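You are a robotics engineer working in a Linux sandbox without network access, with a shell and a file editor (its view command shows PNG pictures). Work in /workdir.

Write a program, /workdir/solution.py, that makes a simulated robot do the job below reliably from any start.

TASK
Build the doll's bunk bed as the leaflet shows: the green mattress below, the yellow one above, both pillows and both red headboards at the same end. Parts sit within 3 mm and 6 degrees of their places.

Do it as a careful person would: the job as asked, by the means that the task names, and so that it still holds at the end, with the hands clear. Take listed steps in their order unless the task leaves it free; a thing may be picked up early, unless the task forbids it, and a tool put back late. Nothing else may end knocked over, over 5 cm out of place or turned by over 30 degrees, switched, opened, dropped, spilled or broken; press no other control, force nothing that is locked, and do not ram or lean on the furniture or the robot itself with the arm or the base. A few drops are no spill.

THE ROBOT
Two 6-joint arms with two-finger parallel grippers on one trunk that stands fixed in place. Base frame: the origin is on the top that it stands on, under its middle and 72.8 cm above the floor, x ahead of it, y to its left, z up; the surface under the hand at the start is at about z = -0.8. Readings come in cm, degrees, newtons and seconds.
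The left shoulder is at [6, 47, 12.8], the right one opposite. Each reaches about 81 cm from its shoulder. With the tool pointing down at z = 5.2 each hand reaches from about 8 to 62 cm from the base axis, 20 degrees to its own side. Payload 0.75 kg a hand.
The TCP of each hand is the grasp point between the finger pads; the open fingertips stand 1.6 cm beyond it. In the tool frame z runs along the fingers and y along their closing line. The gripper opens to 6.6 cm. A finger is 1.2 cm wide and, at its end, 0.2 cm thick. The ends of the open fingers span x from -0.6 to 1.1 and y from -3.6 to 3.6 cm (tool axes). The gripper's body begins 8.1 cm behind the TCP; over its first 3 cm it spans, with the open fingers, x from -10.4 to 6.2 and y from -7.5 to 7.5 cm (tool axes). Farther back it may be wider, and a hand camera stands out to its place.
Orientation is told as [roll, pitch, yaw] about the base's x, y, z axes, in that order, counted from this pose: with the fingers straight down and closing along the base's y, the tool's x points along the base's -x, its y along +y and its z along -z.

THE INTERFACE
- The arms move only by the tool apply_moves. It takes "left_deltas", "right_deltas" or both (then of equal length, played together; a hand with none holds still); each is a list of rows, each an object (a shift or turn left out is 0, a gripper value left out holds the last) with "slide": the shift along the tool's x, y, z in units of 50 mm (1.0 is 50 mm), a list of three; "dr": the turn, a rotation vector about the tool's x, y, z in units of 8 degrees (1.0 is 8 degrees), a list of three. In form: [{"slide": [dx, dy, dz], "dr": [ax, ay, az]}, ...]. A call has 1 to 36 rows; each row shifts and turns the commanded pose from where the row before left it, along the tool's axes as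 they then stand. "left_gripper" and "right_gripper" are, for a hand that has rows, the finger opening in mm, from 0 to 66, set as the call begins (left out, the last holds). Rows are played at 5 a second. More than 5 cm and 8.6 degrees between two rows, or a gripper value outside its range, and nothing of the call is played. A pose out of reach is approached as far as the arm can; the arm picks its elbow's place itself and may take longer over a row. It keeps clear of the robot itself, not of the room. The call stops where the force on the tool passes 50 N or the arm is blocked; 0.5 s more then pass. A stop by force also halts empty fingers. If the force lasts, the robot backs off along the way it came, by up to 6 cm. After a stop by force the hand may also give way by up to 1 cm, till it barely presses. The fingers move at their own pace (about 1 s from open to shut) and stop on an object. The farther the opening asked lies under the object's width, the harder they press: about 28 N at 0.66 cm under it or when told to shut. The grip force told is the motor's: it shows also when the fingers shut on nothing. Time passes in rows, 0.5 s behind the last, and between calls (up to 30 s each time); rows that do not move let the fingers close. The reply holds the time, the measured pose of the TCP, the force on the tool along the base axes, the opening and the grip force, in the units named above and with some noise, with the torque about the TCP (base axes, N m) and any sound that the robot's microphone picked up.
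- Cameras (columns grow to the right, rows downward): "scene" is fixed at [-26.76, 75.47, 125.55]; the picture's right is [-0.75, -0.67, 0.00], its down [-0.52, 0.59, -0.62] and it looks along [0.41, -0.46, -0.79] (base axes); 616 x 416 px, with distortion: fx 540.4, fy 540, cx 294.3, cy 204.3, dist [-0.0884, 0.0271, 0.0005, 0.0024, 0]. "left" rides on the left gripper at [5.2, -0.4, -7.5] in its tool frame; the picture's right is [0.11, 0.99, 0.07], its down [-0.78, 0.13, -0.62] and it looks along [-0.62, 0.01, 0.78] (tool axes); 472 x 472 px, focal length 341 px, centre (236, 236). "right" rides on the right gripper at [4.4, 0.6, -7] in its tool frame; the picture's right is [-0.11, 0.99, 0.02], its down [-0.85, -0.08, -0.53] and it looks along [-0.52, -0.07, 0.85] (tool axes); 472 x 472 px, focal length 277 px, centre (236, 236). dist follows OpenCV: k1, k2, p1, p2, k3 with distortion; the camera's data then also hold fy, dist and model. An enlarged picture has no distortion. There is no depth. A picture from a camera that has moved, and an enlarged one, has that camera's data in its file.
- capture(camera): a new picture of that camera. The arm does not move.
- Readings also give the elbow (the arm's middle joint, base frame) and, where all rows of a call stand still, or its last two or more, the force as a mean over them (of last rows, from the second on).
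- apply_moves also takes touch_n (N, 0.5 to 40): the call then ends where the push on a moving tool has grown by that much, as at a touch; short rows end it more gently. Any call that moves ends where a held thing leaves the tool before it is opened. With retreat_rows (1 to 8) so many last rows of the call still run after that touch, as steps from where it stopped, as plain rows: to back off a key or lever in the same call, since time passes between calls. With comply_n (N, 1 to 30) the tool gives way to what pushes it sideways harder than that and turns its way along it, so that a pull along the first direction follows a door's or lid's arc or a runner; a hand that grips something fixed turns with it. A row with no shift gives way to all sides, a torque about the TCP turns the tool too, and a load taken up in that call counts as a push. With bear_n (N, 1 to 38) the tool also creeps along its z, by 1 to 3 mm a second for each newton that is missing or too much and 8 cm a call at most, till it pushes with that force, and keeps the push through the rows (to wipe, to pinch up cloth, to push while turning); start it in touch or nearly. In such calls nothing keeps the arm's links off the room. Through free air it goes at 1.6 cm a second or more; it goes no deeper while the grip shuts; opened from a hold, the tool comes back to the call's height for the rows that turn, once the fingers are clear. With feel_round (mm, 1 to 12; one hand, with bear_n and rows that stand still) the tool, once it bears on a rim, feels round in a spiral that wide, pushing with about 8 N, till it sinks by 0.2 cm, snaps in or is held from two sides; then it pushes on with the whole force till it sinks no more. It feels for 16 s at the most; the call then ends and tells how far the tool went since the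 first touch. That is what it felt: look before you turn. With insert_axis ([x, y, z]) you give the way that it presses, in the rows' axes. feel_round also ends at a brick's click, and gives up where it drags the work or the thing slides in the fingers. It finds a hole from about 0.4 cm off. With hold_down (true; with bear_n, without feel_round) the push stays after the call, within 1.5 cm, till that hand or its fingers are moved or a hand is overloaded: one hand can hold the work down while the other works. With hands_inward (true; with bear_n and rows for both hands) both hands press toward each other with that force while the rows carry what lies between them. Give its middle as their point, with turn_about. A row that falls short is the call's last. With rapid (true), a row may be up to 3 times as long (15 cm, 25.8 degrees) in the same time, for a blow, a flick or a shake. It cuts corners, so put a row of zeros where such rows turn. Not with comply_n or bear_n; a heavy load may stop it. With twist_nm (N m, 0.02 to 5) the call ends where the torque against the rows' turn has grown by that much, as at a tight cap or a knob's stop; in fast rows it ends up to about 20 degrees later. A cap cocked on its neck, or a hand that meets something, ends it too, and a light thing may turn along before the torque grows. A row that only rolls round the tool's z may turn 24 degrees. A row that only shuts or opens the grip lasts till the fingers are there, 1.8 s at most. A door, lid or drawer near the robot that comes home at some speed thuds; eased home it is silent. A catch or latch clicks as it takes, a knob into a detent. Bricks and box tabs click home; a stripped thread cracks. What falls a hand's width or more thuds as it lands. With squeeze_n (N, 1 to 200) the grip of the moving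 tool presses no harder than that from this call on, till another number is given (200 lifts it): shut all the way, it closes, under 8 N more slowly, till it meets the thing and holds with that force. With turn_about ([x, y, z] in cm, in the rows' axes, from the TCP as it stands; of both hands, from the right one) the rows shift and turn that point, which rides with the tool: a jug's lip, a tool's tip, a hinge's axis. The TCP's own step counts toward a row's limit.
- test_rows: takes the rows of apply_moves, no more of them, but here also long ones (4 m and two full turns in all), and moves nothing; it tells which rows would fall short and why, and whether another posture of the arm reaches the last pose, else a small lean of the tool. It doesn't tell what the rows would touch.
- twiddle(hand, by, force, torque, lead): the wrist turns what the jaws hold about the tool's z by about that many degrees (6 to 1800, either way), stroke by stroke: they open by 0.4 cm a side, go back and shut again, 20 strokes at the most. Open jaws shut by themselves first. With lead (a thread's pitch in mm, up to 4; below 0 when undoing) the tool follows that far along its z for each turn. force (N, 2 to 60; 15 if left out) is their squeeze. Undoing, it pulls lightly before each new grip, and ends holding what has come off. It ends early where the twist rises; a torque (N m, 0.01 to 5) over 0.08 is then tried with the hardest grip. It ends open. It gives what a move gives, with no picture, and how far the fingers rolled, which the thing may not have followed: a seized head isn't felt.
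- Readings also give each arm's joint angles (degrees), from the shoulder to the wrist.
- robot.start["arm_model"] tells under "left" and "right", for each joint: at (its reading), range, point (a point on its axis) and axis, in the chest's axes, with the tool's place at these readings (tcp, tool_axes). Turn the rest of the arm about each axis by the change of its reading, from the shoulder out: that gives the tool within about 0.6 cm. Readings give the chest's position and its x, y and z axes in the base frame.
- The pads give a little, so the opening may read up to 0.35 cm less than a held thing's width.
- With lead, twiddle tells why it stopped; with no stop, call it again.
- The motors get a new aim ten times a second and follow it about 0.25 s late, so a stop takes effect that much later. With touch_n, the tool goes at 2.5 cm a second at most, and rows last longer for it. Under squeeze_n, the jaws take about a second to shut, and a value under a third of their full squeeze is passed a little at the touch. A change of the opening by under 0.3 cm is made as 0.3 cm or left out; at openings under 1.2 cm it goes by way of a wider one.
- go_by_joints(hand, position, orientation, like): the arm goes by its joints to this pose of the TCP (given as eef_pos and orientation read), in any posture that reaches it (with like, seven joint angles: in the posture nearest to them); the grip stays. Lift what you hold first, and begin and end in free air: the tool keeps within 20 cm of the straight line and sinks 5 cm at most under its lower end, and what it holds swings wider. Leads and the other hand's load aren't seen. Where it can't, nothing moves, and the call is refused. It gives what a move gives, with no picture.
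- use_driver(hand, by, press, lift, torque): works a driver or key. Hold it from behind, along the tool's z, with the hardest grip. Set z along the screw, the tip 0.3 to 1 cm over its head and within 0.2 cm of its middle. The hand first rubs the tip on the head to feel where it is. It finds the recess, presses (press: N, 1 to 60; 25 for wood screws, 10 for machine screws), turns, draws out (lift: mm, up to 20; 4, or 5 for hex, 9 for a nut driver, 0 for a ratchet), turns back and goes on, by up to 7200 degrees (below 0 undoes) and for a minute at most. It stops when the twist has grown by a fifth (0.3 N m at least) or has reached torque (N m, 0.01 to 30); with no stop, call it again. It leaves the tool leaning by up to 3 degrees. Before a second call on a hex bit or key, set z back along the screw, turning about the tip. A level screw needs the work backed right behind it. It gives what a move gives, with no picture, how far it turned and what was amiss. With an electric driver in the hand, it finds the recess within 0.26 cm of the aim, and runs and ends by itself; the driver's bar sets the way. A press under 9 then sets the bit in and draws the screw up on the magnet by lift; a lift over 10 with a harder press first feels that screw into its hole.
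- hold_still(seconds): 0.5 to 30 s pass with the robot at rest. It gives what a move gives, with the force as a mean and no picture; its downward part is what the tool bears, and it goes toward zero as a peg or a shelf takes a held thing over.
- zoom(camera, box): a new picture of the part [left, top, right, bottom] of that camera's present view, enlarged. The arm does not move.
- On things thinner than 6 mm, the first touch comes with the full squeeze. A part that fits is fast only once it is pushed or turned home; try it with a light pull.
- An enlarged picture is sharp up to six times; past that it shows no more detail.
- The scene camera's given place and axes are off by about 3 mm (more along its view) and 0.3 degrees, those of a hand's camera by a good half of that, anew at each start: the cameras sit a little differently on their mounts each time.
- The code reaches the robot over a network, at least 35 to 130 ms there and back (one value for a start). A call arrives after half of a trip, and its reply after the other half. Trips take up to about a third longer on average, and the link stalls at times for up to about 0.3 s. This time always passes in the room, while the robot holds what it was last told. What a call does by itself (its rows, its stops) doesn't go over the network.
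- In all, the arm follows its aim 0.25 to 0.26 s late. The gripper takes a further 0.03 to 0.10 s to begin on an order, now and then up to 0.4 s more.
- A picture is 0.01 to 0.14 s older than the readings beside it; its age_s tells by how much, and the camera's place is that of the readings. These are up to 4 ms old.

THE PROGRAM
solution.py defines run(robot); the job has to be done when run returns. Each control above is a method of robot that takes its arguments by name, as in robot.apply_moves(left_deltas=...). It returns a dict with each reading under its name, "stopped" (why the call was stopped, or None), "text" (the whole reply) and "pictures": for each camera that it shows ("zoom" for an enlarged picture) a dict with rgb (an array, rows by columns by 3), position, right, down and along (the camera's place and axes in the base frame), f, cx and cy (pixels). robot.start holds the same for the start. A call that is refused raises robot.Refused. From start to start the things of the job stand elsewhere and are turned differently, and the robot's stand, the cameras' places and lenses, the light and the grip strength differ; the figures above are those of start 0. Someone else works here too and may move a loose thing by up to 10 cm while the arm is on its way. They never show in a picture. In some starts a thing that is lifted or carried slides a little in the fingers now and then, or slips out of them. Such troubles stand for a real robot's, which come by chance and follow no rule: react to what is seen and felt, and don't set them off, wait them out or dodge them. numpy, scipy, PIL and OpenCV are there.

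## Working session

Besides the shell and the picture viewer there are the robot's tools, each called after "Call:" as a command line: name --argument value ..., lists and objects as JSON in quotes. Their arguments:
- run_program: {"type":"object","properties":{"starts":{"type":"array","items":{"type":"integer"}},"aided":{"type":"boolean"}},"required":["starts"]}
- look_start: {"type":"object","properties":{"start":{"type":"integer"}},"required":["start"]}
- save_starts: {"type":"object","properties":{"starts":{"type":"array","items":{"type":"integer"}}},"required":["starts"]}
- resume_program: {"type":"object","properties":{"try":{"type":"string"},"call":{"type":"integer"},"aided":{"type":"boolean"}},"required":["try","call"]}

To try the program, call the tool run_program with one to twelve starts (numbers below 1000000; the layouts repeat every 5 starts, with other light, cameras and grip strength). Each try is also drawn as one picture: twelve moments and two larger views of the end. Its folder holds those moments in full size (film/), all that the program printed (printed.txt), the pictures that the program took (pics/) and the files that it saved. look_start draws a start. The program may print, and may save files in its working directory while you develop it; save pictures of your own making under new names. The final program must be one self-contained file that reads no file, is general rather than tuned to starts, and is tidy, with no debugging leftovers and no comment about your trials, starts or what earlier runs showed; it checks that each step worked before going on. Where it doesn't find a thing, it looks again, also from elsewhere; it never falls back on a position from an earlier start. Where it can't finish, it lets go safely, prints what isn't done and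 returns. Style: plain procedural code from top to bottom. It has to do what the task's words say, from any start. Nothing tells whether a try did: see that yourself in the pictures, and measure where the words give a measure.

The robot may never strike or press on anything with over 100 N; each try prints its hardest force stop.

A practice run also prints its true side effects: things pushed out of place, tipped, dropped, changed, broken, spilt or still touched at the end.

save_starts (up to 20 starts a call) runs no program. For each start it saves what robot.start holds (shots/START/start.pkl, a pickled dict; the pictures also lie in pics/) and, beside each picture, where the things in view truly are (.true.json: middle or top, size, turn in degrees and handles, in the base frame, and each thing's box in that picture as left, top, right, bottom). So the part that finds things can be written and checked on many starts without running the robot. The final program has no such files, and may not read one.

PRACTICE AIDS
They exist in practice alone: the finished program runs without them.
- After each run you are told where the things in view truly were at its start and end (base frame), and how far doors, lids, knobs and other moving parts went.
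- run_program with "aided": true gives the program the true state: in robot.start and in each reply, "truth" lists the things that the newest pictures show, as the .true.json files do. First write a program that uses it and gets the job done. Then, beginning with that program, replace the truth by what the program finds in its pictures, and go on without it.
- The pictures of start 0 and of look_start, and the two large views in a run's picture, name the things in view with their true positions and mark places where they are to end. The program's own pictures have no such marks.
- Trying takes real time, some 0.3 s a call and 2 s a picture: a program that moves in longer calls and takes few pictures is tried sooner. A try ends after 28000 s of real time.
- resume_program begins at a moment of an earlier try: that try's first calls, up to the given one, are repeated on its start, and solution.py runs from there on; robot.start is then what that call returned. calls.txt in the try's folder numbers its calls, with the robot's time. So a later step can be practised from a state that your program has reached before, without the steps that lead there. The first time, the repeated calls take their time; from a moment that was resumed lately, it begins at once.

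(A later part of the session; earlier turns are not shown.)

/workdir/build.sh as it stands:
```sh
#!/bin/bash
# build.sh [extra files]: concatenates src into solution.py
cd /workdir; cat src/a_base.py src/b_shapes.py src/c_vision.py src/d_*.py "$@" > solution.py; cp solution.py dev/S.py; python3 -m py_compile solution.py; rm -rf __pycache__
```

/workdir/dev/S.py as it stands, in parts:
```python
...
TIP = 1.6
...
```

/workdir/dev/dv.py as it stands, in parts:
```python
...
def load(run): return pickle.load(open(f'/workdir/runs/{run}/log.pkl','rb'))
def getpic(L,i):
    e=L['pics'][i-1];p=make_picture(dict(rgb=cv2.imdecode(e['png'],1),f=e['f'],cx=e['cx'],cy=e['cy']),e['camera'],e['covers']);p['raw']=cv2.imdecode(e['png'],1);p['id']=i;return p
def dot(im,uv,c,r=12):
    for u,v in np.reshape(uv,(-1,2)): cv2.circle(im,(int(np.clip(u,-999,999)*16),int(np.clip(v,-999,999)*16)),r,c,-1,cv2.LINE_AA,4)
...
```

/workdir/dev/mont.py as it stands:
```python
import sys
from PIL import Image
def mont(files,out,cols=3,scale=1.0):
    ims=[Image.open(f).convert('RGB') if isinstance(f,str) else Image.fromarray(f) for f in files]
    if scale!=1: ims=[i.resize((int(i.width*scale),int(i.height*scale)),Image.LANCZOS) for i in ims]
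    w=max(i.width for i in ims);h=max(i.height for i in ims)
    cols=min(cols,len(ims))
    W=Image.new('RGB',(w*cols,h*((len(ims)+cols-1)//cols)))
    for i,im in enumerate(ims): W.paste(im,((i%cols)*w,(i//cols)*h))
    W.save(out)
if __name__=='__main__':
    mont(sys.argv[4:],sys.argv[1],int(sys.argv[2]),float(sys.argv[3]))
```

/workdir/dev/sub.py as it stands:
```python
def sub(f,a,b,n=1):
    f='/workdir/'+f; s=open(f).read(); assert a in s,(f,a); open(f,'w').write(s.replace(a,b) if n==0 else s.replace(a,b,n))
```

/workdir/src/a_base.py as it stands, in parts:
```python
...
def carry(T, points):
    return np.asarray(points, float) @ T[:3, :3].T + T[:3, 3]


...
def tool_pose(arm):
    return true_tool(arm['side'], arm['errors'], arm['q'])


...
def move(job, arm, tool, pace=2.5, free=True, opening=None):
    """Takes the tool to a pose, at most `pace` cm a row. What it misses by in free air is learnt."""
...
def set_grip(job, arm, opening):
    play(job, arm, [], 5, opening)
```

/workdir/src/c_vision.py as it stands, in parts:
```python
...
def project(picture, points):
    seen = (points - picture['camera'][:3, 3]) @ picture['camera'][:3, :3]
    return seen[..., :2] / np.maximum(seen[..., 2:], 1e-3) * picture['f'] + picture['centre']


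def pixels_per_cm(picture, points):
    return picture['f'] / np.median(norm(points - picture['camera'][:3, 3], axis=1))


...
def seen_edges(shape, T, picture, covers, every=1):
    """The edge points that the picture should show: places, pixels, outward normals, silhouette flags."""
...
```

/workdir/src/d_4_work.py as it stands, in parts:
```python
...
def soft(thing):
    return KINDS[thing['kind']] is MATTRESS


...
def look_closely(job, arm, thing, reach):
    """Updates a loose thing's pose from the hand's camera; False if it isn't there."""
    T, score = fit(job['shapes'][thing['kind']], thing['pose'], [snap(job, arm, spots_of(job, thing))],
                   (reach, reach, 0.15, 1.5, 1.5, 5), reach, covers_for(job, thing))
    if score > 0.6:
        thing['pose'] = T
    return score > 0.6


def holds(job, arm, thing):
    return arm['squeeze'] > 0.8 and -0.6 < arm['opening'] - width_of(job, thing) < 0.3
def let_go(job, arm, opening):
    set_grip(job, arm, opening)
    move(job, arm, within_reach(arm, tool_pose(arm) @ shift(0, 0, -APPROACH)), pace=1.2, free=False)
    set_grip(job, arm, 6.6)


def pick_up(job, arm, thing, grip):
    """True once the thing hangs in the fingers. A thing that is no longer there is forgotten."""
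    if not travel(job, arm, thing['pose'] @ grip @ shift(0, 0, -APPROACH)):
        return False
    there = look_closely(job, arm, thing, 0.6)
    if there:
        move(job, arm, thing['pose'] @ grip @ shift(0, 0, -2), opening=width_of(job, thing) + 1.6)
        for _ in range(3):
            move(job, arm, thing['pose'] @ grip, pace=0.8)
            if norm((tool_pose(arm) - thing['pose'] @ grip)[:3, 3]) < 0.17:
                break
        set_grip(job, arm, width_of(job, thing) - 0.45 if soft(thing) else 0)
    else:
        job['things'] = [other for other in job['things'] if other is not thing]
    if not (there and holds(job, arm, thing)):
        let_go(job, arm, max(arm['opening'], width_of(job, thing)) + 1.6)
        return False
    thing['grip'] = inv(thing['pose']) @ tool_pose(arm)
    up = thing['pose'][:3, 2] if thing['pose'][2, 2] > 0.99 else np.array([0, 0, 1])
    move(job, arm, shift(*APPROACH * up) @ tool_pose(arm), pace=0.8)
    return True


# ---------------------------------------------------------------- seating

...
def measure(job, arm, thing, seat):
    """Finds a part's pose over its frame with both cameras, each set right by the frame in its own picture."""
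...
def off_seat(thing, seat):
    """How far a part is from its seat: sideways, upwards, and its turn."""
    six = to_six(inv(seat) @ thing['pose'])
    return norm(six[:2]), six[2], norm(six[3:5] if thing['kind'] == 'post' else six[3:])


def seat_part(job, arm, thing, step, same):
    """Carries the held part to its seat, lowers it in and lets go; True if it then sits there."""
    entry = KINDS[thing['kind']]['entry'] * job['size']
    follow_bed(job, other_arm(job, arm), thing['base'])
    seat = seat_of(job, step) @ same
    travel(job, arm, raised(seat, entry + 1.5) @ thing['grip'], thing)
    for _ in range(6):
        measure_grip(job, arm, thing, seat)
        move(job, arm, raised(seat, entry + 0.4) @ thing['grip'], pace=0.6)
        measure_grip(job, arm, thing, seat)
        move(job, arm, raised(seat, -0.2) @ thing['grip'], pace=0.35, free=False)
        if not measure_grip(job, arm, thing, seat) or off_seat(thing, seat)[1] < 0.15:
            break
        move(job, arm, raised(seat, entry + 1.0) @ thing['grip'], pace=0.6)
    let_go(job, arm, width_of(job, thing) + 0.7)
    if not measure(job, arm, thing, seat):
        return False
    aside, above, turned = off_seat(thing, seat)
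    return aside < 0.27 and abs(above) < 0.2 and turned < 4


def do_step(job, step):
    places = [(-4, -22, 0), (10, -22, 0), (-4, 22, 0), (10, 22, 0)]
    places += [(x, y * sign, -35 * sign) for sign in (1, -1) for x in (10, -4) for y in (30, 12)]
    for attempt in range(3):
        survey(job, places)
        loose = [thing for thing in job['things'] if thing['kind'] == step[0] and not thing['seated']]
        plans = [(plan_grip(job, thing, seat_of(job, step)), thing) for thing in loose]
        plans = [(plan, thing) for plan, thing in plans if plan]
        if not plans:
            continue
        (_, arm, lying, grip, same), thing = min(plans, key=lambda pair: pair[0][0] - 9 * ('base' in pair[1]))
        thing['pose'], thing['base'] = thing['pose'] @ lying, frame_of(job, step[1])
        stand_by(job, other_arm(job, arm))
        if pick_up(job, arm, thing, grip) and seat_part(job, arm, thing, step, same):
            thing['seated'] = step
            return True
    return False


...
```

Call:
run_program --starts '[1,2]' --aided true

```text
start 1: the program ran to its end; ended at 315 s after 136 calls; force stops 0; side effects: bunk lower tipped; bunk green is still touched; bunk lower is still touched; picture: runs/014_start1/film.png
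truly, at the start (base frame, cm): bed post middle [42.7, 25.9, 5.2], turned -1.0 degrees; bed post middle [42.4, 22.1, 5.2], turned 104.0 degrees; bed post middle [42.1, 18.2, 5.2], turned -67.0 degrees; bed post middle [41.8, 14.4, 5.2], turned -43.0 degrees; upper bunk frame middle [33.8, 21.0, 2.5], turned 84.0 degrees; bed slat middle [19.5, -16.7, 1.3], turned -95.0 degrees; bed slat middle [19.1, -21.5, 1.3], turned 85.0 degrees; bed slat middle [18.7, -26.3, 1.3], turned 85.0 degrees; green mattress middle [22.1, 21.8, 1.5], turned -95.0 degrees; yellow mattress middle [21.5, -34.8, 1.5], turned -5.0 degrees; guard rail middle [32.7, -21.2, 2.5], turned 85.0 degrees; bunk ladder middle [32.7, -33.3, 7.4], turned -95.0 degrees; lower bunk frame middle [24.1, -1.1, 3.1], turned -95.0 degrees; blue work board middle [31.4, -1.7, 0.8], turned -95.0 degrees; leaflet middle [61.0, 34.6, 12.6], turned -95.0 degrees
truly, at the end (base frame, cm): bed post middle [42.7, 25.9, 5.2], turned -1.0 degrees; bed post middle [42.4, 22.1, 5.2], turned 104.0 degrees; bed post middle [42.1, 18.2, 5.2], turned -67.0 degrees; bed post middle [41.8, 14.4, 5.2], turned -43.0 degrees; upper bunk frame middle [33.8, 21.0, 2.5], turned 84.0 degrees; bed slat middle [19.5, -16.7, 1.3], turned -95.0 degrees; bed slat middle [19.1, -21.5, 1.3], turned 85.0 degrees; bed slat middle [18.7, -26.3, 1.3], turned 85.0 degrees; green mattress middle [16.7, 19.6, 27.9], turned -70.0 degrees; yellow mattress middle [21.5, -34.8, 1.5], turned -5.0 degrees; guard rail middle [32.7, -21.2, 2.5], turned 85.0 degrees; bunk ladder middle [32.7, -33.3, 7.4], turned -95.0 degrees; lower bunk frame middle [16.9, 19.1, 27.3], turned -69.0 degrees; blue work board middle [31.4, -1.7, 0.8], turned -95.0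 degrees
truly, parts that move: toy crane jib turns from 0 (shut) to 90 (open) degrees: 0 at the start, 0 to 0 on the way, 0 at the end
Not done: green mattress

start 2: the program ran to its end; ended at 337 s after 158 calls; force stops 0; side effects: bunk lower tipped; bunk green is still touched; bunk lower is still touched; picture: runs/014_start2/film.png
truly, at the start (base frame, cm): bed post middle [41.7, 30.2, 5.5], turned -162.0 degrees; bed post middle [41.7, 26.3, 5.5], turned 8.0 degrees; bed post middle [41.7, 22.4, 5.5], turned 38.0 degrees; bed post middle [41.7, 18.5, 5.5], turned -100.0 degrees; upper bunk frame middle [33.2, 25.0, 2.8], turned 82.0 degrees; bed slat middle [21.5, -14.9, 1.5], turned 90.0 degrees; bed slat middle [21.5, -19.8, 1.5], turned 139.0 degrees; bed slat middle [21.5, -24.7, 1.5], turned -90.0 degrees; green mattress middle [21.1, 24.4, 1.7], turned -90.0 degrees; yellow mattress middle [24.9, -33.0, 1.7], turned 0.0 degrees; guard rail middle [35.3, -18.3, 2.8], turned 91.0 degrees; bunk ladder middle [36.1, -30.6, 7.7], turned -90.0 degrees; lower bunk frame middle [25.0, 1.3, 3.4], turned -90.0 degrees; blue work board middle [32.3, 1.3, 1.0], turned -90.0 degrees; leaflet middle [59.1, 39.8, 12.8], turned -90.0 degrees
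truly, at the end (base frame, cm): bed post middle [41.7, 30.2, 5.5], turned -162.0 degrees; bed post middle [41.7, 26.3, 5.5], turned 8.0 degrees; bed post middle [41.7, 22.4, 5.5], turned 38.0 degrees; bed post middle [41.7, 18.5, 5.5], turned -100.0 degrees; upper bunk frame middle [33.2, 25.0, 2.8], turned 82.0 degrees; bed slat middle [21.5, -14.9, 1.5], turned 90.0 degrees; bed slat middle [21.5, -19.8, 1.5], turned 139.0 degrees; bed slat middle [21.5, -24.7, 1.5], turned -90.0 degrees; green mattress middle [16.3, 21.4, 28.3], turned -67.0 degrees; yellow mattress middle [24.9, -33.0, 1.7], turned 0.0 degrees; guard rail middle [35.3, -18.3, 2.8], turned 91.0 degrees; bunk ladder middle [36.1, -30.6, 7.7], turned -90.0 degrees; lower bunk frame middle [16.4, 21.2, 27.4], turned -67.0 degrees; blue work board middle [32.3, 1.3, 1.0], turned -90.0 degrees
Not done: green mattress
```

```bash
cd /workdir && sed -n '/plan green/,$p' runs/014_start1/log.txt | cut -c1-200 | head -60
```

```text
[135/32] plan green mattress (0.58, 'left', 'lean', -5) [-56. -78. 120.  -1.  45.  46.]
[137/32]     move l [22.2 22.4 30.2] miss [ 0.11 -0.16  0.07] [-0.25  0.12  0.12] F [5.0, -5.6, 3.9] t 172.6
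[139/32]     move l [22.2 22.4  6.2] miss [-0.    0.12 -0.08] [ 0.33  0.1  -0.16] F [0.7, -0.2, 3.8] t 175.8
[139/32]   look True #38:0.95 [-0.01 -0.02 -0.06  0.3   0.62 -0.1 ]
[140/32]     move l [22.3 22.3  4.6] miss [-0.01  0.15  0.14] [ 0.03  0.19 -0.03] F [0.4, -0.3, 3.7] t 177.3
[141/32]     move l [22.3 22.1  2.6] miss [-0.02  0.1  -0.07] [ 0.12 -0.04  0.17] F [0.2, -0.9, 3.7] t 179.5
[142/32]     grip 5.01 5.14 3.4
[144/32]     move l [22.2 22.3  6. ] miss [ 0.01  0.02 -0.02] [-0.02  0.31  0.07] F [-0.5, -0.4, -5.3] t 184.0
[144/32] PICK green mattress True 5.14
[145/32]   bed True #39:0.93 [ 0.01 -0.   -0.    0.    0.   -0.03]
[146/32]     move l [22.2 22.3  8.7] miss [-0.07  0.12  0.02] [ 0.02  0.23 -0.07] F [-0.4, -1.0, -4.8] t 185.8
[149/32]     move l [24.2 -0.7  8.7] miss [-0.03  0.05  0.14] [ 0.17 -0.31  0.18] F [-3.2, 8.6, -2.5] t 189.8
[150/32]     move l [24.2 -0.7  7.2] miss [-0.04 -0.1   0.1 ] [-0.01 -0.21  0.31] F [0.3, -2.4, 2.6] t 191.2
[151/32]   meas False #40:0.00,0.57 #41:0.82,0.57 d [ 0. -0.  0. -0. -0. -0.] off [-0.1   0.02  2.36 -0.21 -0.01  0.31] reg [ 0.02 -0.04  0.  ] [-0.02  0.    0.02]
[152/32]     move l [24.2 -0.7  6.1] miss [ 0.01 -0.1   0.05] [-0.1  -0.04 -0.21] F [0.3, -0.7, 3.3] t 193.4
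[153/32]   meas True #42:0.71,0.64 #43:0.85,0.64 d [-0.22  0.05  0.43 -0.4   1.3   0.64] off [-0.33  0.03  1.65 -0.45  1.39  0.43] reg [ 0.04 -0.   -0.11] [-0.04  0.01  0.04]
[156/32]     move l [24.3 -0.5  4.3] miss [-0.06 -0.07  0.18] [-0.37  0.03  0.01] F [-0.5, -1.6, 5.3] t 196.5
[157/33]   meas True #44:0.81,0.76 #45:0.82,0.76 d [ 0.07  0.01  0.06  0.33  0.03 -0.15] off [-0.01  0.06  0.05  0.32  0.4  -0.14] reg [ 0.    0.02 -0.14] [-0.03  0.   -0.  ]
[162/33]     grip 6.16 5.14 0.1
[164/33]     move l [24.3 -0.3  8. ] miss [-0.09  0.04 -0.37] [ 0.47 -0.01 -0.06] F [-0.9, -0.1, -5.3] t 205.3
[168/33]     grip 6.6 5.14 0.0
[169/33]   meas False #46:0.00,0.07 #47:0.06,0.07 d [-0.  0.  0.  0.  0. -0.] off [-0.01  0.06  0.05  0.32  0.4  -0.14] reg [-0.02 -0.18 -0.02] [-0.05 -0.19  0.01]
[169/33] SEAT green mattress False
[169/33] plan green mattress (1.04, 'left', 'lean', -5) [-69. -46.  64.  -0.  67.  32.]
[170/33]     move l [24.3 -0.4  8.6] miss [-0.09  0.09 -0.36] [ 0.41 -0.21 -0.05] F [4.0, -10.9, -1.7] t 213.4
[171/33]   look False #48:0.08 [-0.  0.  0.  0.  0. -0.]
[172/33]     grip 7.06 5.14 0.1
[173/33]     move l [24.2 -0.  11.7] miss [ 0.14  0.06 -0.01] [-0.11  0.17  0.12] F [-0.9, 0.0, -4.6] t 217.3
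[175/33]     grip 6.6 5.14 0.0
[175/33] PICK green mattress False 5.14
[177/33]     move l [23.8  1.4 28.2] miss [0.29 0.   0.04] [-0.33  0.35  0.19] F [-4.7, 13.1, -10.7] t 221.7
[181/33]     move l [16.4 20.4 28.2] miss [-0.   -0.06  0.03] [0.06 0.2  0.05] F [1.1, -4.7, 2.1] t 226.7
[182/33]     move r [ 15.8 -22.4  30.4] miss [-0.01 -0.08  0.06] [ 0.19  0.02 -0.28] F [-0.7, -4.2, -6.6] t 228.1
[185/33]     move r [ 17.5 -23.2  30.4] miss [ 0.02 -0.09  0.1 ] [-0.01 -0.06  0.25] F [-2.4, -5.2, -6.6] t 232.1
[188/33]     move r [ 31.5 -23.2  30.4] miss [-0.12 -0.17  0.11] [ 0.02  0.25 -0.01] F [-5.8, -4.8, -6.4] t 234.9
[192/34]     move r [ 15.9 -22.5  30.6] miss [ 0.04 -0.01 -0.18] [-0.47 -0.05 -0.06] F [1.9, 3.9, 5.2] t 239.5
[194/34]     move r [ 15.9 -22.5  28.2] miss [ 0.03  0.11 -0.15] [0.16 0.01 0.06] F [0.7, 4.2, 4.9] t 241.1
[195/34]     move l [16.3 20.3 30.4] miss [0.23 0.   0.02] [ 0.31 -0.11  0.01] F [-2.3, 2.5, -5.5] t 242.5
[198/34]     move l [17.6 21.2 30.4] miss [-0.21  0.11 -0.02] [-0.11 -0.02 -0.43] F [-1.3, 5.0, -7.1] t 246.9
[208/38]     move l [31.6 21.2 30.4] miss [-0.09  0.02  0.01] [-0.04 -0.05 -0.16] F [-5.0, 4.2, -7.4] t 253.7
[218/42]     move l [31.1 27.3 30.3] miss [-0.07  0.03  0.1 ] [0.18 0.19 0.17] F [5.6, -5.6, 2.4] t 260.7
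[227/46]     move l [37.  15.1 30.4] miss [ 0.06 -0.05  0.09] [-0.1   0.05  0.09] F [-8.6, 8.1, -9.1] t 267.8
[229/46]     move l [37.  15.1 30.1] miss [ 0.04  0.03 -0.07] [0.1  0.01 0.05] F [11.5, -9.0, 6.9] t 269.2
[239/51]     move l [17.1 27.3 30.3] miss [-0.17 -0.01  0.12] [ 0.01  0.22 -0.1 ] F [3.1, -4.4, 2.4] t 277.2
[248/55]     move l [17.1  9.3 30.3] miss [-0.16  0.   -0.15] [ 0.04 -0.09 -0.16] F [-2.2, 9.2, -7.0] t 284.1
[259/59]     move l [16.4 20.4 30.2] miss [ 0.07 -0.08 -0.02] [0.1  0.12 0.33] F [2.4, -3.4, 2.9] t 292.0
[260/59]     move l [16.4 20.4 28.2] miss [ 0.2   0.04 -0.04] [-0.34 -0.05  0.03] F [1.0, -3.9, 2.3] t 293.4
[261/59]     move r [ 16.  -22.4  30.3] miss [ 0.07 -0.1  -0.  ] [ 0.22  0.   -0.19] F [-0.7, -4.0, -6.2] t 294.8
[264/59]     move r [ 31.  -29.4  30.3] miss [-0.06  0.15  0.11] [-0.09  0.02  0.03] F [-5.9, -3.6, -5.9] t 297.9
[267/59]     move r [ 36.9 -17.3  30.4] miss [-0.07  0.1   0.21] [ 0.06 -0.27  0.01] F [-9.8, -9.1, -9.5] t 301.1
[269/59]     move r [ 36.9 -17.3  30.1] miss [0.03 0.05 0.11] [-0.02  0.13 -0.03] F [10.2, 9.4, 8.4] t 302.5
[272/60]     move r [ 17.  -29.4  30.3] miss [ 0.13 -0.06 -0.15] [-0.15 -0.01  0.11] F [3.4, 6.7, 4.1] t 306.3
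[276/60]     move r [ 17.  -11.4  30.3] miss [ 0.07  0.09 -0.01] [0.1  0.25 0.25] F [-2.0, -9.0, -7.1] t 309.4
[279/60]     move r [ 15.9 -22.5  30.4] miss [-0.13  0.06 -0.01] [-0.18  0.14 -0.02] F [0.7, 4.7, 5.2] t 313.4
[280/60]     move r [ 15.9 -22.5  28.2] miss [ 0.03 -0.02  0.  ] [-0.13 -0.01 -0.32] F [2.2, 3.8, 4.7] t 314.8
```

```bash
cd /workdir && python3 - <<'E'
import sys; sys.path.insert(0,'dev')
from sub import sub
sub('src/d_4_work.py',"""    set_grip(job, arm, opening)
    move(""","""    set_grip(job, arm, opening)
    if arm['opening'] < min(opening, 6.6) - 0.2:
        set_grip(job, arm, arm['opening'] - 0.05)
    move(""")
sub('src/d_4_work.py',"""    thing['grip'] = inv(thing['pose']) @ tool_pose(arm)
    return True


def off""","""    thing['grip'] = inv(thing['pose']) @ tool_pose(arm)
    if soft(thing):
        thing['grip'][2, 3] = max(thing['grip'][2, 3], TIP + 1.2)
    return True


def off""")
sub('src/d_4_work.py',"off_seat(thing, seat)[1] < 0.15:","off_seat(thing, seat)[1] < (1.0 if soft(thing) else 0.15):")
sub('src/d_4_work.py',"""    if not measure(job, arm, thing, seat):
        return False
    aside""","""    thing['pose'] = seat
    if not measure(job, arm, thing, seat):
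        return False
    aside""")
sub('src/d_4_work.py',"""    if score > 0.6:
        thing['pose'] = T
    return score > 0.6


def measure_grip""","""    if score > 0.5:
        thing['pose'] = T
    return score > 0.5


def measure_grip""")
sub('src/d_4_work.py',"for attempt in range(3):","for attempt in range(1):")
E
./build.sh dev/debug.py
```

```text
(no output)
```

Call:
run_program --starts '[1,2]' --aided true

```text
start 1: the program ran to its end; ended at 302 s after 142 calls; force stops 0; side effects: none; picture: runs/015_start1/film.png
truly, at the start (base frame, cm): bed post middle [42.7, 25.9, 5.2], turned -1.0 degrees; bed post middle [42.4, 22.1, 5.2], turned 104.0 degrees; bed post middle [42.1, 18.2, 5.2], turned -67.0 degrees; bed post middle [41.8, 14.4, 5.2], turned -43.0 degrees; upper bunk frame middle [33.8, 21.0, 2.5], turned 84.0 degrees; bed slat middle [19.5, -16.7, 1.3], turned -95.0 degrees; bed slat middle [19.1, -21.5, 1.3], turned 85.0 degrees; bed slat middle [18.7, -26.3, 1.3], turned 85.0 degrees; green mattress middle [22.1, 21.8, 1.5], turned -95.0 degrees; yellow mattress middle [21.5, -34.8, 1.5], turned -5.0 degrees; guard rail middle [32.7, -21.2, 2.5], turned 85.0 degrees; bunk ladder middle [32.7, -33.3, 7.4], turned -95.0 degrees; lower bunk frame middle [24.1, -1.1, 3.1], turned -95.0 degrees; blue work board middle [31.4, -1.7, 0.8], turned -95.0 degrees; leaflet middle [61.0, 34.6, 12.6], turned -95.0 degrees
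truly, at the end (base frame, cm): bed post middle [27.1, -9.2, 6.8], turned -23.0 degrees; bed post middle [42.4, 22.1, 5.2], turned 104.0 degrees; bed post middle [42.1, 18.2, 5.2], turned -67.0 degrees; bed post middle [41.8, 14.4, 5.2], turned -43.0 degrees; upper bunk frame middle [33.8, 21.0, 2.5], turned 84.0 degrees; bed slat middle [19.5, -16.7, 1.3], turned -95.0 degrees; bed slat middle [19.1, -21.5, 1.3], turned 85.0 degrees; bed slat middle [18.7, -26.3, 1.3], turned 85.0 degrees; green mattress middle [24.1, -0.7, 3.9], turned -94.0 degrees; yellow mattress middle [21.5, -34.8, 1.5], turned -5.0 degrees; guard rail middle [32.7, -21.2, 2.5], turned 85.0 degrees; bunk ladder middle [32.7, -33.3, 7.4], turned -95.0 degrees; lower bunk frame middle [24.1, -1.0, 3.1], turned -94.0 degrees; blue work board middle [31.4, -1.7, 0.8], turned -95.0 degrees
truly, parts that move: toy till total key slides from 0 (shut) to 3 (open) mm: -0 at the start, -0 to -0 on the way, -0 at the end
Not done: post

start 2: the program ran to its end; ended at 307 s after 158 calls; force stops 0; side effects: none; picture: runs/015_start2/film.png
truly, at the start (base frame, cm): bed post middle [41.7, 30.2, 5.5], turned -162.0 degrees; bed post middle [41.7, 26.3, 5.5], turned 8.0 degrees; bed post middle [41.7, 22.4, 5.5], turned 38.0 degrees; bed post middle [41.7, 18.5, 5.5], turned -100.0 degrees; upper bunk frame middle [33.2, 25.0, 2.8], turned 82.0 degrees; bed slat middle [21.5, -14.9, 1.5], turned 90.0 degrees; bed slat middle [21.5, -19.8, 1.5], turned 139.0 degrees; bed slat middle [21.5, -24.7, 1.5], turned -90.0 degrees; green mattress middle [21.1, 24.4, 1.7], turned -90.0 degrees; yellow mattress middle [24.9, -33.0, 1.7], turned 0.0 degrees; guard rail middle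 [35.3, -18.3, 2.8], turned 91.0 degrees; bunk ladder middle [36.1, -30.6, 7.7], turned -90.0 degrees; lower bunk frame middle [25.0, 1.3, 3.4], turned -90.0 degrees; blue work board middle [32.3, 1.3, 1.0], turned -90.0 degrees; leaflet middle [59.1, 39.8, 12.8], turned -90.0 degrees
truly, at the end (base frame, cm): bed post middle [28.6, -6.6, 7.1], turned 156.0 degrees; bed post middle [21.3, -6.7, 7.1], turned -42.0 degrees; bed post middle [41.7, 22.4, 5.5], turned 38.0 degrees; bed post middle [41.7, 18.5, 5.5], turned -100.0 degrees; upper bunk frame middle [33.2, 25.0, 2.8], turned 82.0 degrees; bed slat middle [21.5, -14.9, 1.5], turned 90.0 degrees; bed slat middle [21.5, -19.8, 1.5], turned 139.0 degrees; bed slat middle [21.5, -24.7, 1.5], turned -90.0 degrees; green mattress middle [24.8, 1.5, 4.1], turned -90.0 degrees; yellow mattress middle [24.9, -33.0, 1.7], turned 0.0 degrees; guard rail middle [35.3, -18.3, 2.8], turned 91.0 degrees; bunk ladder middle [36.1, -30.6, 7.7], turned -90.0 degrees; lower bunk frame middle [24.9, 1.3, 3.4], turned -90.0 degrees; blue work board middle [32.3, 1.3, 1.0], turned -90.0 degrees
Not done: post
```

```bash
cd /workdir && sed -n '/PICK green/,$p' runs/015_start1/log.txt | cut -c1-200 | head -60;  sed -n '/PICK green/,$p' runs/015_start2/log.txt | grep -v "move\|grip\|plan" | cut -c1-200 | head -60
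```

```text
[202/55] PICK green mattress True 5.14
[203/55]   bed True #48:0.90 [ 0.   -0.01 -0.01  0.01 -0.01  0.01]
[204/55]     move l [22.4 22.4  8.7] miss [ 0.03  0.15 -0.17] [ 0.38 -0.12  0.16] F [0.5, -0.1, -5.2] t 234.8
[208/55]     move l [24.2 -0.7  8.7] miss [ 0.03 -0.12  0.34] [-0.04  0.04 -0.19] F [-4.0, 9.4, -2.0] t 239.0
[210/55]     move l [24.2 -0.7  7.2] miss [ 0.03 -0.09  0.1 ] [-0.14 -0.07 -0.03] F [1.6, -1.1, 3.4] t 240.6
[211/55]   meas True #49:0.00,0.69 #50:0.88,0.69 d [ 0.03  0.03  0.57 -0.08 -0.2   0.08] off [-0.06 -0.01  2.94 -0.17 -0.07  0.06] reg [ 0.04 -0.02  0.01] [-0.02  0.    0.01]
[212/55]     move l [24.2 -0.8  6.4] miss [0.07 0.02 0.01] [-0.06  0.04  0.15] F [-0.4, -2.3, 2.0] t 242.7
[213/55]   meas True #51:0.21,0.55 #52:0.82,0.55 d [-0.49 -0.17  0.21 -0.1   4.14 -0.19] off [-0.46 -0.25  1.38 -0.07  4.21 -0.04] reg [ 0.1  -0.   -0.02] [-0.03  0.01  0.02]
[215/55]     move l [24.  -0.4  5. ] miss [0.13 0.   0.03] [-0.11 -0.39 -0.18] F [-2.9, 9.0, -0.4] t 245.3
[216/55]   meas True #53:0.30,0.52 #54:0.75,0.52 d [ 0.03  0.02  0.15  0.26  0.03 -0.1 ] off [ 0.03 -0.12 -0.02 -0.13  0.11 -0.28] reg [-0.06  0.02 -0.09] [-0.01  0.02 -0.  ]
[217/55]     grip 6.17 6.14 0.1
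[218/55]     move l [24.1 -0.4  8.6] miss [ 0.07 -0.02 -0.02] [ 0.17 -0.06  0.1 ] F [-0.6, 0.6, -4.2] t 249.6
[219/55]     grip 6.6 6.59 0.0
[220/55]   meas True #55:0.72,0.85 #56:0.88,0.85 d [ 0.12  0.02 -0.07 -0.08 -1.88  0.05] off [ 0.12  0.02 -0.07 -0.08 -1.88  0.05] reg [ 0.06  0.   -0.08] [-0.02  0.01  0.01]
[220/55] SEAT green mattress True
[220/55] STEP ('post', 'lower frame', (-8.2, -3.7, 3.7)) call 114
[221/56] plan post (0.88, 'left', 'lean', -15) [-38. -55.  76. -12.  62.  69.]
[222/57] plan post (1.02, 'left', 'lean', -15) [-34. -58.  81. -12.  62.  78.]
[222/57] plan post (0.55, 'left', 'lean', -15) [-28. -69.  97.  -4.  48.  32.]
[223/58] plan post (1.12, 'left', 'lean', -15) [-29. -60.  85. -13.  62.  83.]
[225/58]     move l [24.3 -0.5 11.1] miss [ 0.2  -0.02 -0.04] [ 0.14 -0.14  0.13] F [-0.1, -0.7, -3.8] t 256.0
[228/58]     move l [24.3 26.7 11.1] miss [ 0.01  0.05 -0.17] [-0.13 -0.1  -0.13] F [3.9, -4.1, 0.2] t 260.0
[229/58]     move l [42.1 26.7 11.1] miss [-0.12  0.03 -0.02] [ 0.03 -0.03 -0.03] F [-5.6, 3.0, -0.5] t 262.6
[229/58]   look True #57:0.82 [-0.05 -0.01  0.06 -0.86 -0.4  -0.13]
[230/58]     move l [42.4 26.5  9.7] miss [-0.04  0.08  0.12] [ 0.04 -0.27  0.18] F [0.2, -1.0, 3.1] t 264.1
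[231/58]     move l [42.8 26.1  7.8] miss [-0.05  0.01  0.05] [ 0.06 -0.23 -0.09] F [-0.2, 0.0, 3.3] t 266.2
[233/58]     grip 0 1.22 29.0
[236/58]     move l [42.6 26.1 11.3] miss [ 0.02  0.03 -0.03] [0.08 0.12 0.11] F [1.1, 0.1, -3.5] t 270.8
[236/58] PICK post True 1.22
[236/58]   bed True #58:0.88 [-0.01  0.   -0.    0.    0.    0.01]
[238/58]     move l [42.6 26.1 13.4] miss [-0.03 -0.02  0.05] [-0.08  0.03 -0.4 ] F [0.3, -0.2, -4.8] t 272.7
[241/58]     move l [27.  26.1 13.4] miss [-0.03 -0.06 -0.01] [0.05 0.23 0.21] F [5.1, -3.5, -0.2] t 275.9
[246/59]     move l [27.  -9.1 13.4] miss [0.01 0.02 0.14] [-0.05 -0.21 -0.04] F [-4.9, 14.7, -4.1] t 281.4
[247/59]     move l [27.  -9.1 11.9] miss [ 0.07 -0.1   0.85] [-0.49 -0.09  0.03] F [3.7, -11.8, 3.2] t 282.8
[248/59]   meas True #59:0.80,0.76 #60:0.84,0.76 d [ 0.06 -0.04  0.15  0.05  0.42 -0.01] off [ 0.2   0.    3.56  0.   -0.08  0.01] reg [-0.01 -0.04 -0.06] [ 0.01 -0.01  0.01]
[250/59]     move l [26.9 -9.  10.7] miss [-0.03  0.06 -0.42] [ 0.02  0.08 -0.17] F [5.3, -13.3, 1.2] t 285.5
[251/59]   meas True #61:0.64,0.80 #62:0.82,0.80 d [-0.04  0.    0.01 -0.05 -0.06  0.  ] off [-0.1  -0.01  1.05 -0.12 -0.02 -0.17] reg [-0.05 -0.04 -0.  ] [ 0.01 -0.03  0.  ]
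[254/59]     move l [27. -9.  9.] miss [0.01 0.01 0.16] [-0.4  -0.22 -0.14] F [2.7, -6.0, 12.8] t 288.1
[255/59]   meas True #63:0.70,0.80 #64:0.75,0.80 d [ 0.11  0.   -0.07 -0.37  1.38  0.01] off [ 0.13  0.02 -0.11 -0.26  0.93 -0.13] reg [-0.2  -0.03 -0.  ] [-0.16  0.02 -0.01]
[257/59]     grip 2.04 2.0 0.0
[258/59]     move l [26.8 -8.1 12.1] miss [ 0.11  0.07 -0.37] [0.28 0.17 0.38] F [-0.1, -0.5, -4.7] t 292.3
[259/59]     grip 6.6 6.59 0.1
[260/59]   meas True #65:0.68,0.73 #66:0.85,0.73 d [ 0.08  0.01 -0.21  0.02 -0.02  0.01] off [ 0.08  0.01 -0.21  0.02 -0.02  0.01] reg [-0.21 -0.02 -0.  ] [-0.17 -0.01  0.01]
[260/59] SEAT post False
[262/59]     move l [25.  -2.9 28.2] miss [-0.01  0.13 -0.8 ] [0.66 0.41 0.35] F [-3.6, 10.1, -6.8] t 297.4
[265/59]     move l [16.3 20.3 28.2] miss [ 0.   -0.19  0.08] [-0.27 -0.22 -0.07] F [-0.3, -4.4, 3.3] t 302.4
[160/40] PICK green mattress True 5.25
[161/40]   bed True #39:0.88 [-0.01  0.02  0.    0.01 -0.01  0.03]
[169/40]   meas True #40:0.00,0.64 #41:0.85,0.64 d [-0.01 -0.09  0.52  0.58  0.39 -0.42] off [-0.1  -0.09  2.81  0.48  0.41 -0.29] reg [ 0.    0.03 -0.02] [-0.03  0.    0.01]
[171/40]   meas True #42:0.09,0.62 #43:0.81,0.62 d [-0.26 -0.02  0.47 -0.48  0.75 -0.12] off [-0.29  0.02  1.71 -0.25  0.55  0.07] reg [ 0.06  0.01 -0.11] [-0.04  0.01  0.02]
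[175/40]   meas True #44:0.31,0.73 #45:0.77,0.73 d [ 0.05  0.03  0.45  0.32  0.28 -0.26] off [ 0.03  0.14  0.26  0.21  0.44 -0.35] reg [ 0.04 -0.02 -0.14] [-0.03  0.01  0.01]
[179/41]   meas True #46:0.77,0.91 #47:0.86,0.91 d [ 0.14  0.08 -0.1  -0.31  0.05 -0.1 ] off [ 0.14  0.08 -0.1  -0.31  0.05 -0.1 ] reg [ 0.03  0.01 -0.1 ] [-0.05  0.03  0.02]
[179/41] SEAT green mattress True
[179/41] STEP ('post', 'lower frame', (-8.2, -3.7, 3.7)) call 97
[188/43]   look True #48:0.76 [-0.02 -0.09  0.09 -1.96 -0.24 -0.32]
[194/43] PICK post True 1.22
[194/43]   bed True #49:0.90 [-0.02  0.03  0.01 -0.01  0.01 -0.02]
[205/44]   meas True #50:0.55,0.75 #51:0.82,0.75 d [-0.01  0.   -0.02 -0.01 -0.01  0.  ] off [-0.02 -0.07  2.46 -0.14  0.11 -0.07] reg [-0.14  0.04 -0.05] [ 0.02 -0.01  0.02]
[208/44]   meas True #52:0.50,0.75 #53:0.82,0.75 d [ 0.03 -0.03 -0.07 -0.09  0.08  0.  ] off [ 0.1   0.03  1.68  0.01 -0.11 -0.28] reg [-0.14  0.01 -0.05] [ 0.01 -0.    0.01]
[212/44]   meas True #54:0.61,0.80 #55:0.85,0.80 d [ 0.06 -0.01  0.12 -0.15 -0.03 -0.  ] off [ 0.03 -0.01 -0.22 -0.1   0.12  0.14] reg [-0.2  -0.02 -0.03] [-0.03 -0.    0.  ]
[217/44]   meas True #56:0.61,0.71 #57:0.81,0.71 d [-0.01  0.01 -0.19 -0.23 -0.38  0.  ] off [-0.01  0.01 -0.19 -0.23 -0.38  0.  ] reg [-0.17  0.05 -0.04] [-0.03  0.01  0.  ]
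[217/44] SEAT post True
[217/44] STEP ('post', 'lower frame', (-8.2, 3.7, 3.7)) call 123
[223/46]   look True #58:0.76 [ 0.01 -0.01  0.02 -0.6  -0.32 -0.06]
[229/47] PICK post True 1.22
[230/47]   bed True #59:0.89 [ 0.03  0.   -0.   -0.01  0.    0.07]
[239/47]   meas True #60:0.52,0.78 #61:0.90,0.78 d [-0.01 -0.03  0.08  0.85 -0.65  0.  ] off [ 0.   -0.05  2.7   0.95 -0.62 -0.04] reg [-0.09 -0.   -0.03] [0.01 0.   0.01]
[242/47]   meas True #62:0.45,0.72 #63:0.94,0.72 d [-0.05  0.02 -0.02  0.16  1.08 -0.02] off [ 0.09  0.02  1.56  0.51  0.91 -0.07] reg [-0.11 -0.02 -0.03] [0.01 0.   0.  ]
[246/47]   meas True #64:0.44,0.79 #65:0.93,0.79 d [ 0.06 -0.04  0.01 -0.56 -1.22  0.01] off [ 0.06  0.03  0.63 -0.15 -1.59 -0.06] reg [-0.04  0.03 -0.02] [0.12 0.05 0.  ]
[249/47]   meas True #66:0.47,0.78 #67:0.89,0.78 d [-0.01 -0.   -0.05 -0.03  0.16 -0.  ] off [-0.08 -0.07  2.05 -0.03 -0.08 -0.09] reg [-0.    0.02 -0.02] [0.14 0.06 0.01]
[252/47]   meas True #68:0.40,0.76 #69:0.93,0.76 d [-0.   -0.03 -0.03  0.02  0.19  0.  ] off [-0.01 -0.05  1.4  -0.03  0.34 -0.1 ] reg [-0.02  0.   -0.02] [0.14 0.06 0.01]
[256/48]   meas True #70:0.66,0.83 #71:0.92,0.83 d [ 0.09  0.04 -0.01 -0.63  0.43 -0.01] off [ 0.1   0.   -0.19 -0.71  0.19 -0.09] reg [-0.11 -0.03 -0.02] [ 0.05 -0.01 -0.  ]
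[261/48]   meas True #72:0.42,0.87 #73:0.87,0.87 d [-0.08 -0.03 -0.24 -0.19  0.2  -0.  ] off [-0.08 -0.03 -0.24 -0.19  0.2  -0.  ] reg [-0.11 -0.03 -0.02] [ 0.05 -0.01 -0.  ]
[261/48] SEAT post False
```

```bash
cd /workdir && python3 dev/dv.py 015_start1 4 0.9 51 52 55 56 57 61 62 66
```

```text
(no output)
```

View /workdir/pics/m.png

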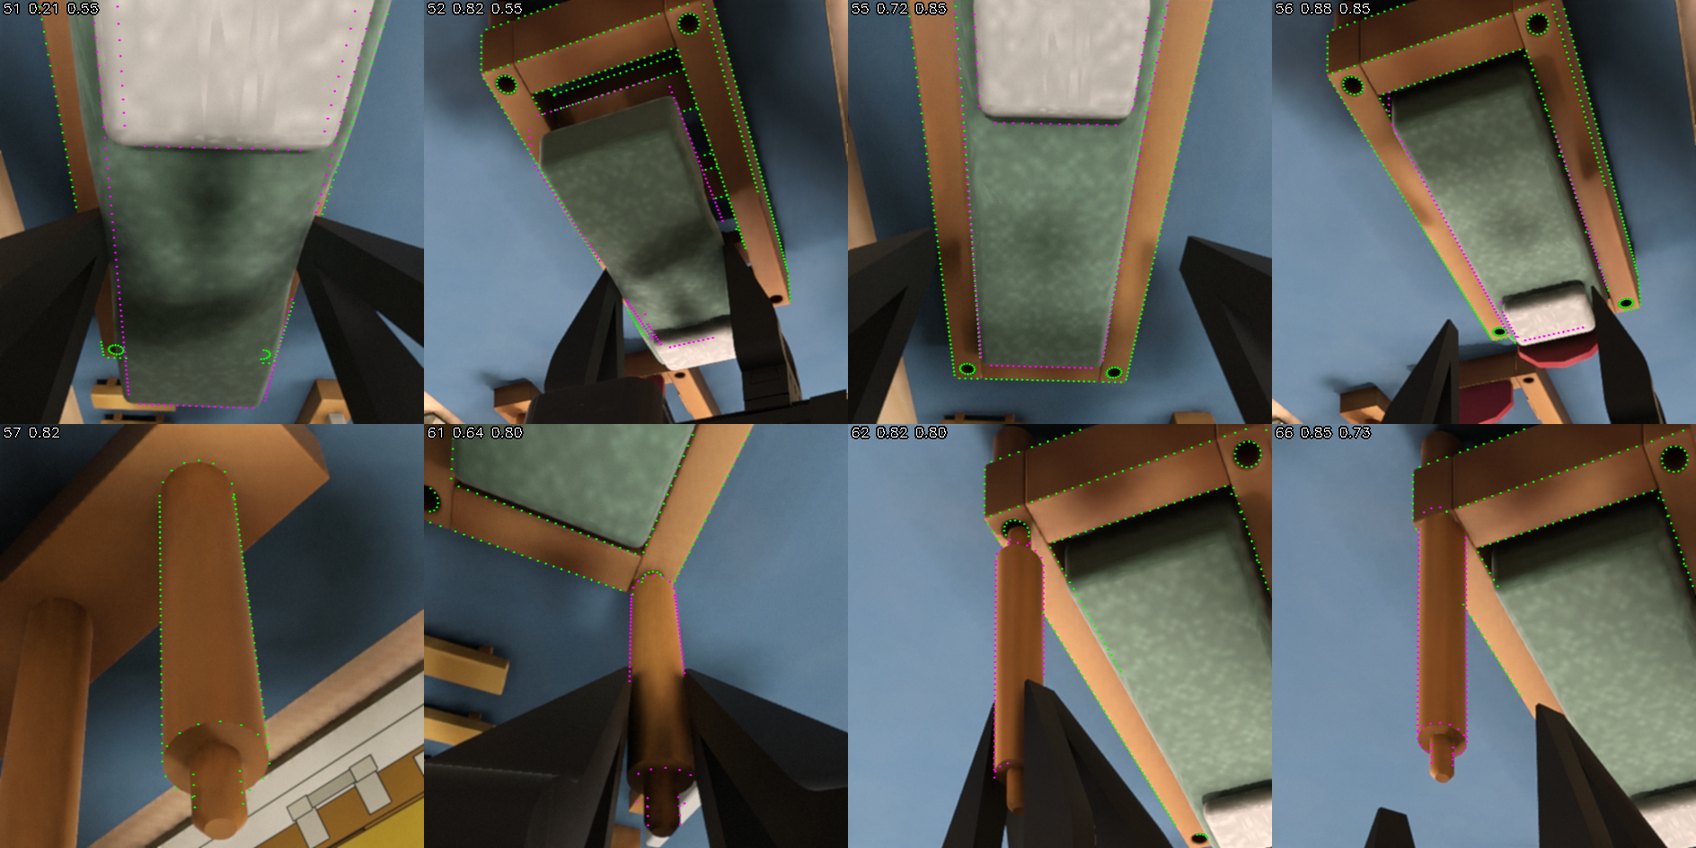

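```bash
cd /workdir && cat > dev/crop.py <<'E'
from dv import *
def crop(L,i,point,half,shapes,k=4,cam=None):
    p=getpic(L,i);p['camera']=L['pics'][i-1]['fits'][-1]['camera'] if cam is None else cam
    h=half*pixels_per_cm(p,point[None]);c=project(p,point);k=180/h
    M=np.array([[k,0,180-k*c[0]],[0,k,180-k*c[1]]])
    im=cv2.warpAffine(p['raw'],M,(360,360),flags=cv2.INTER_CUBIC)
    im=np.clip(im*(235/np.percentile(im,98)),0,255).astype(np.uint8)
    for (sh,T),col in zip(shapes,[(0,255,0),(255,0,255),(0,255,255)]): dot(im,seen_edges(sh,T,p,[])[1]*k+M[:,2],col,16)
    cv2.putText(im,str(i),(3,14),0,.5,(255,255,255));return im
E
cat > dev/t1.py <<'E'
from crop import *
ims=[]
for run,ids in (('015_start1',(57,60,62,66)),('015_start2',(51,57,61,73))):
    L=load(run)
    for e in (-1,1):
      for i in ids:
        f=L['pics'][i-1]['fits'][-1]
        ims.append(crop(L,i,carry(f['guess'],(0,0,e*3.9)),1.3,[(f['shape'],f['guess'])]))
mont(ims,'/workdir/pics/m.png',4,1)
E
cd dev && python3 t1.py
```

```text
(no output)
```

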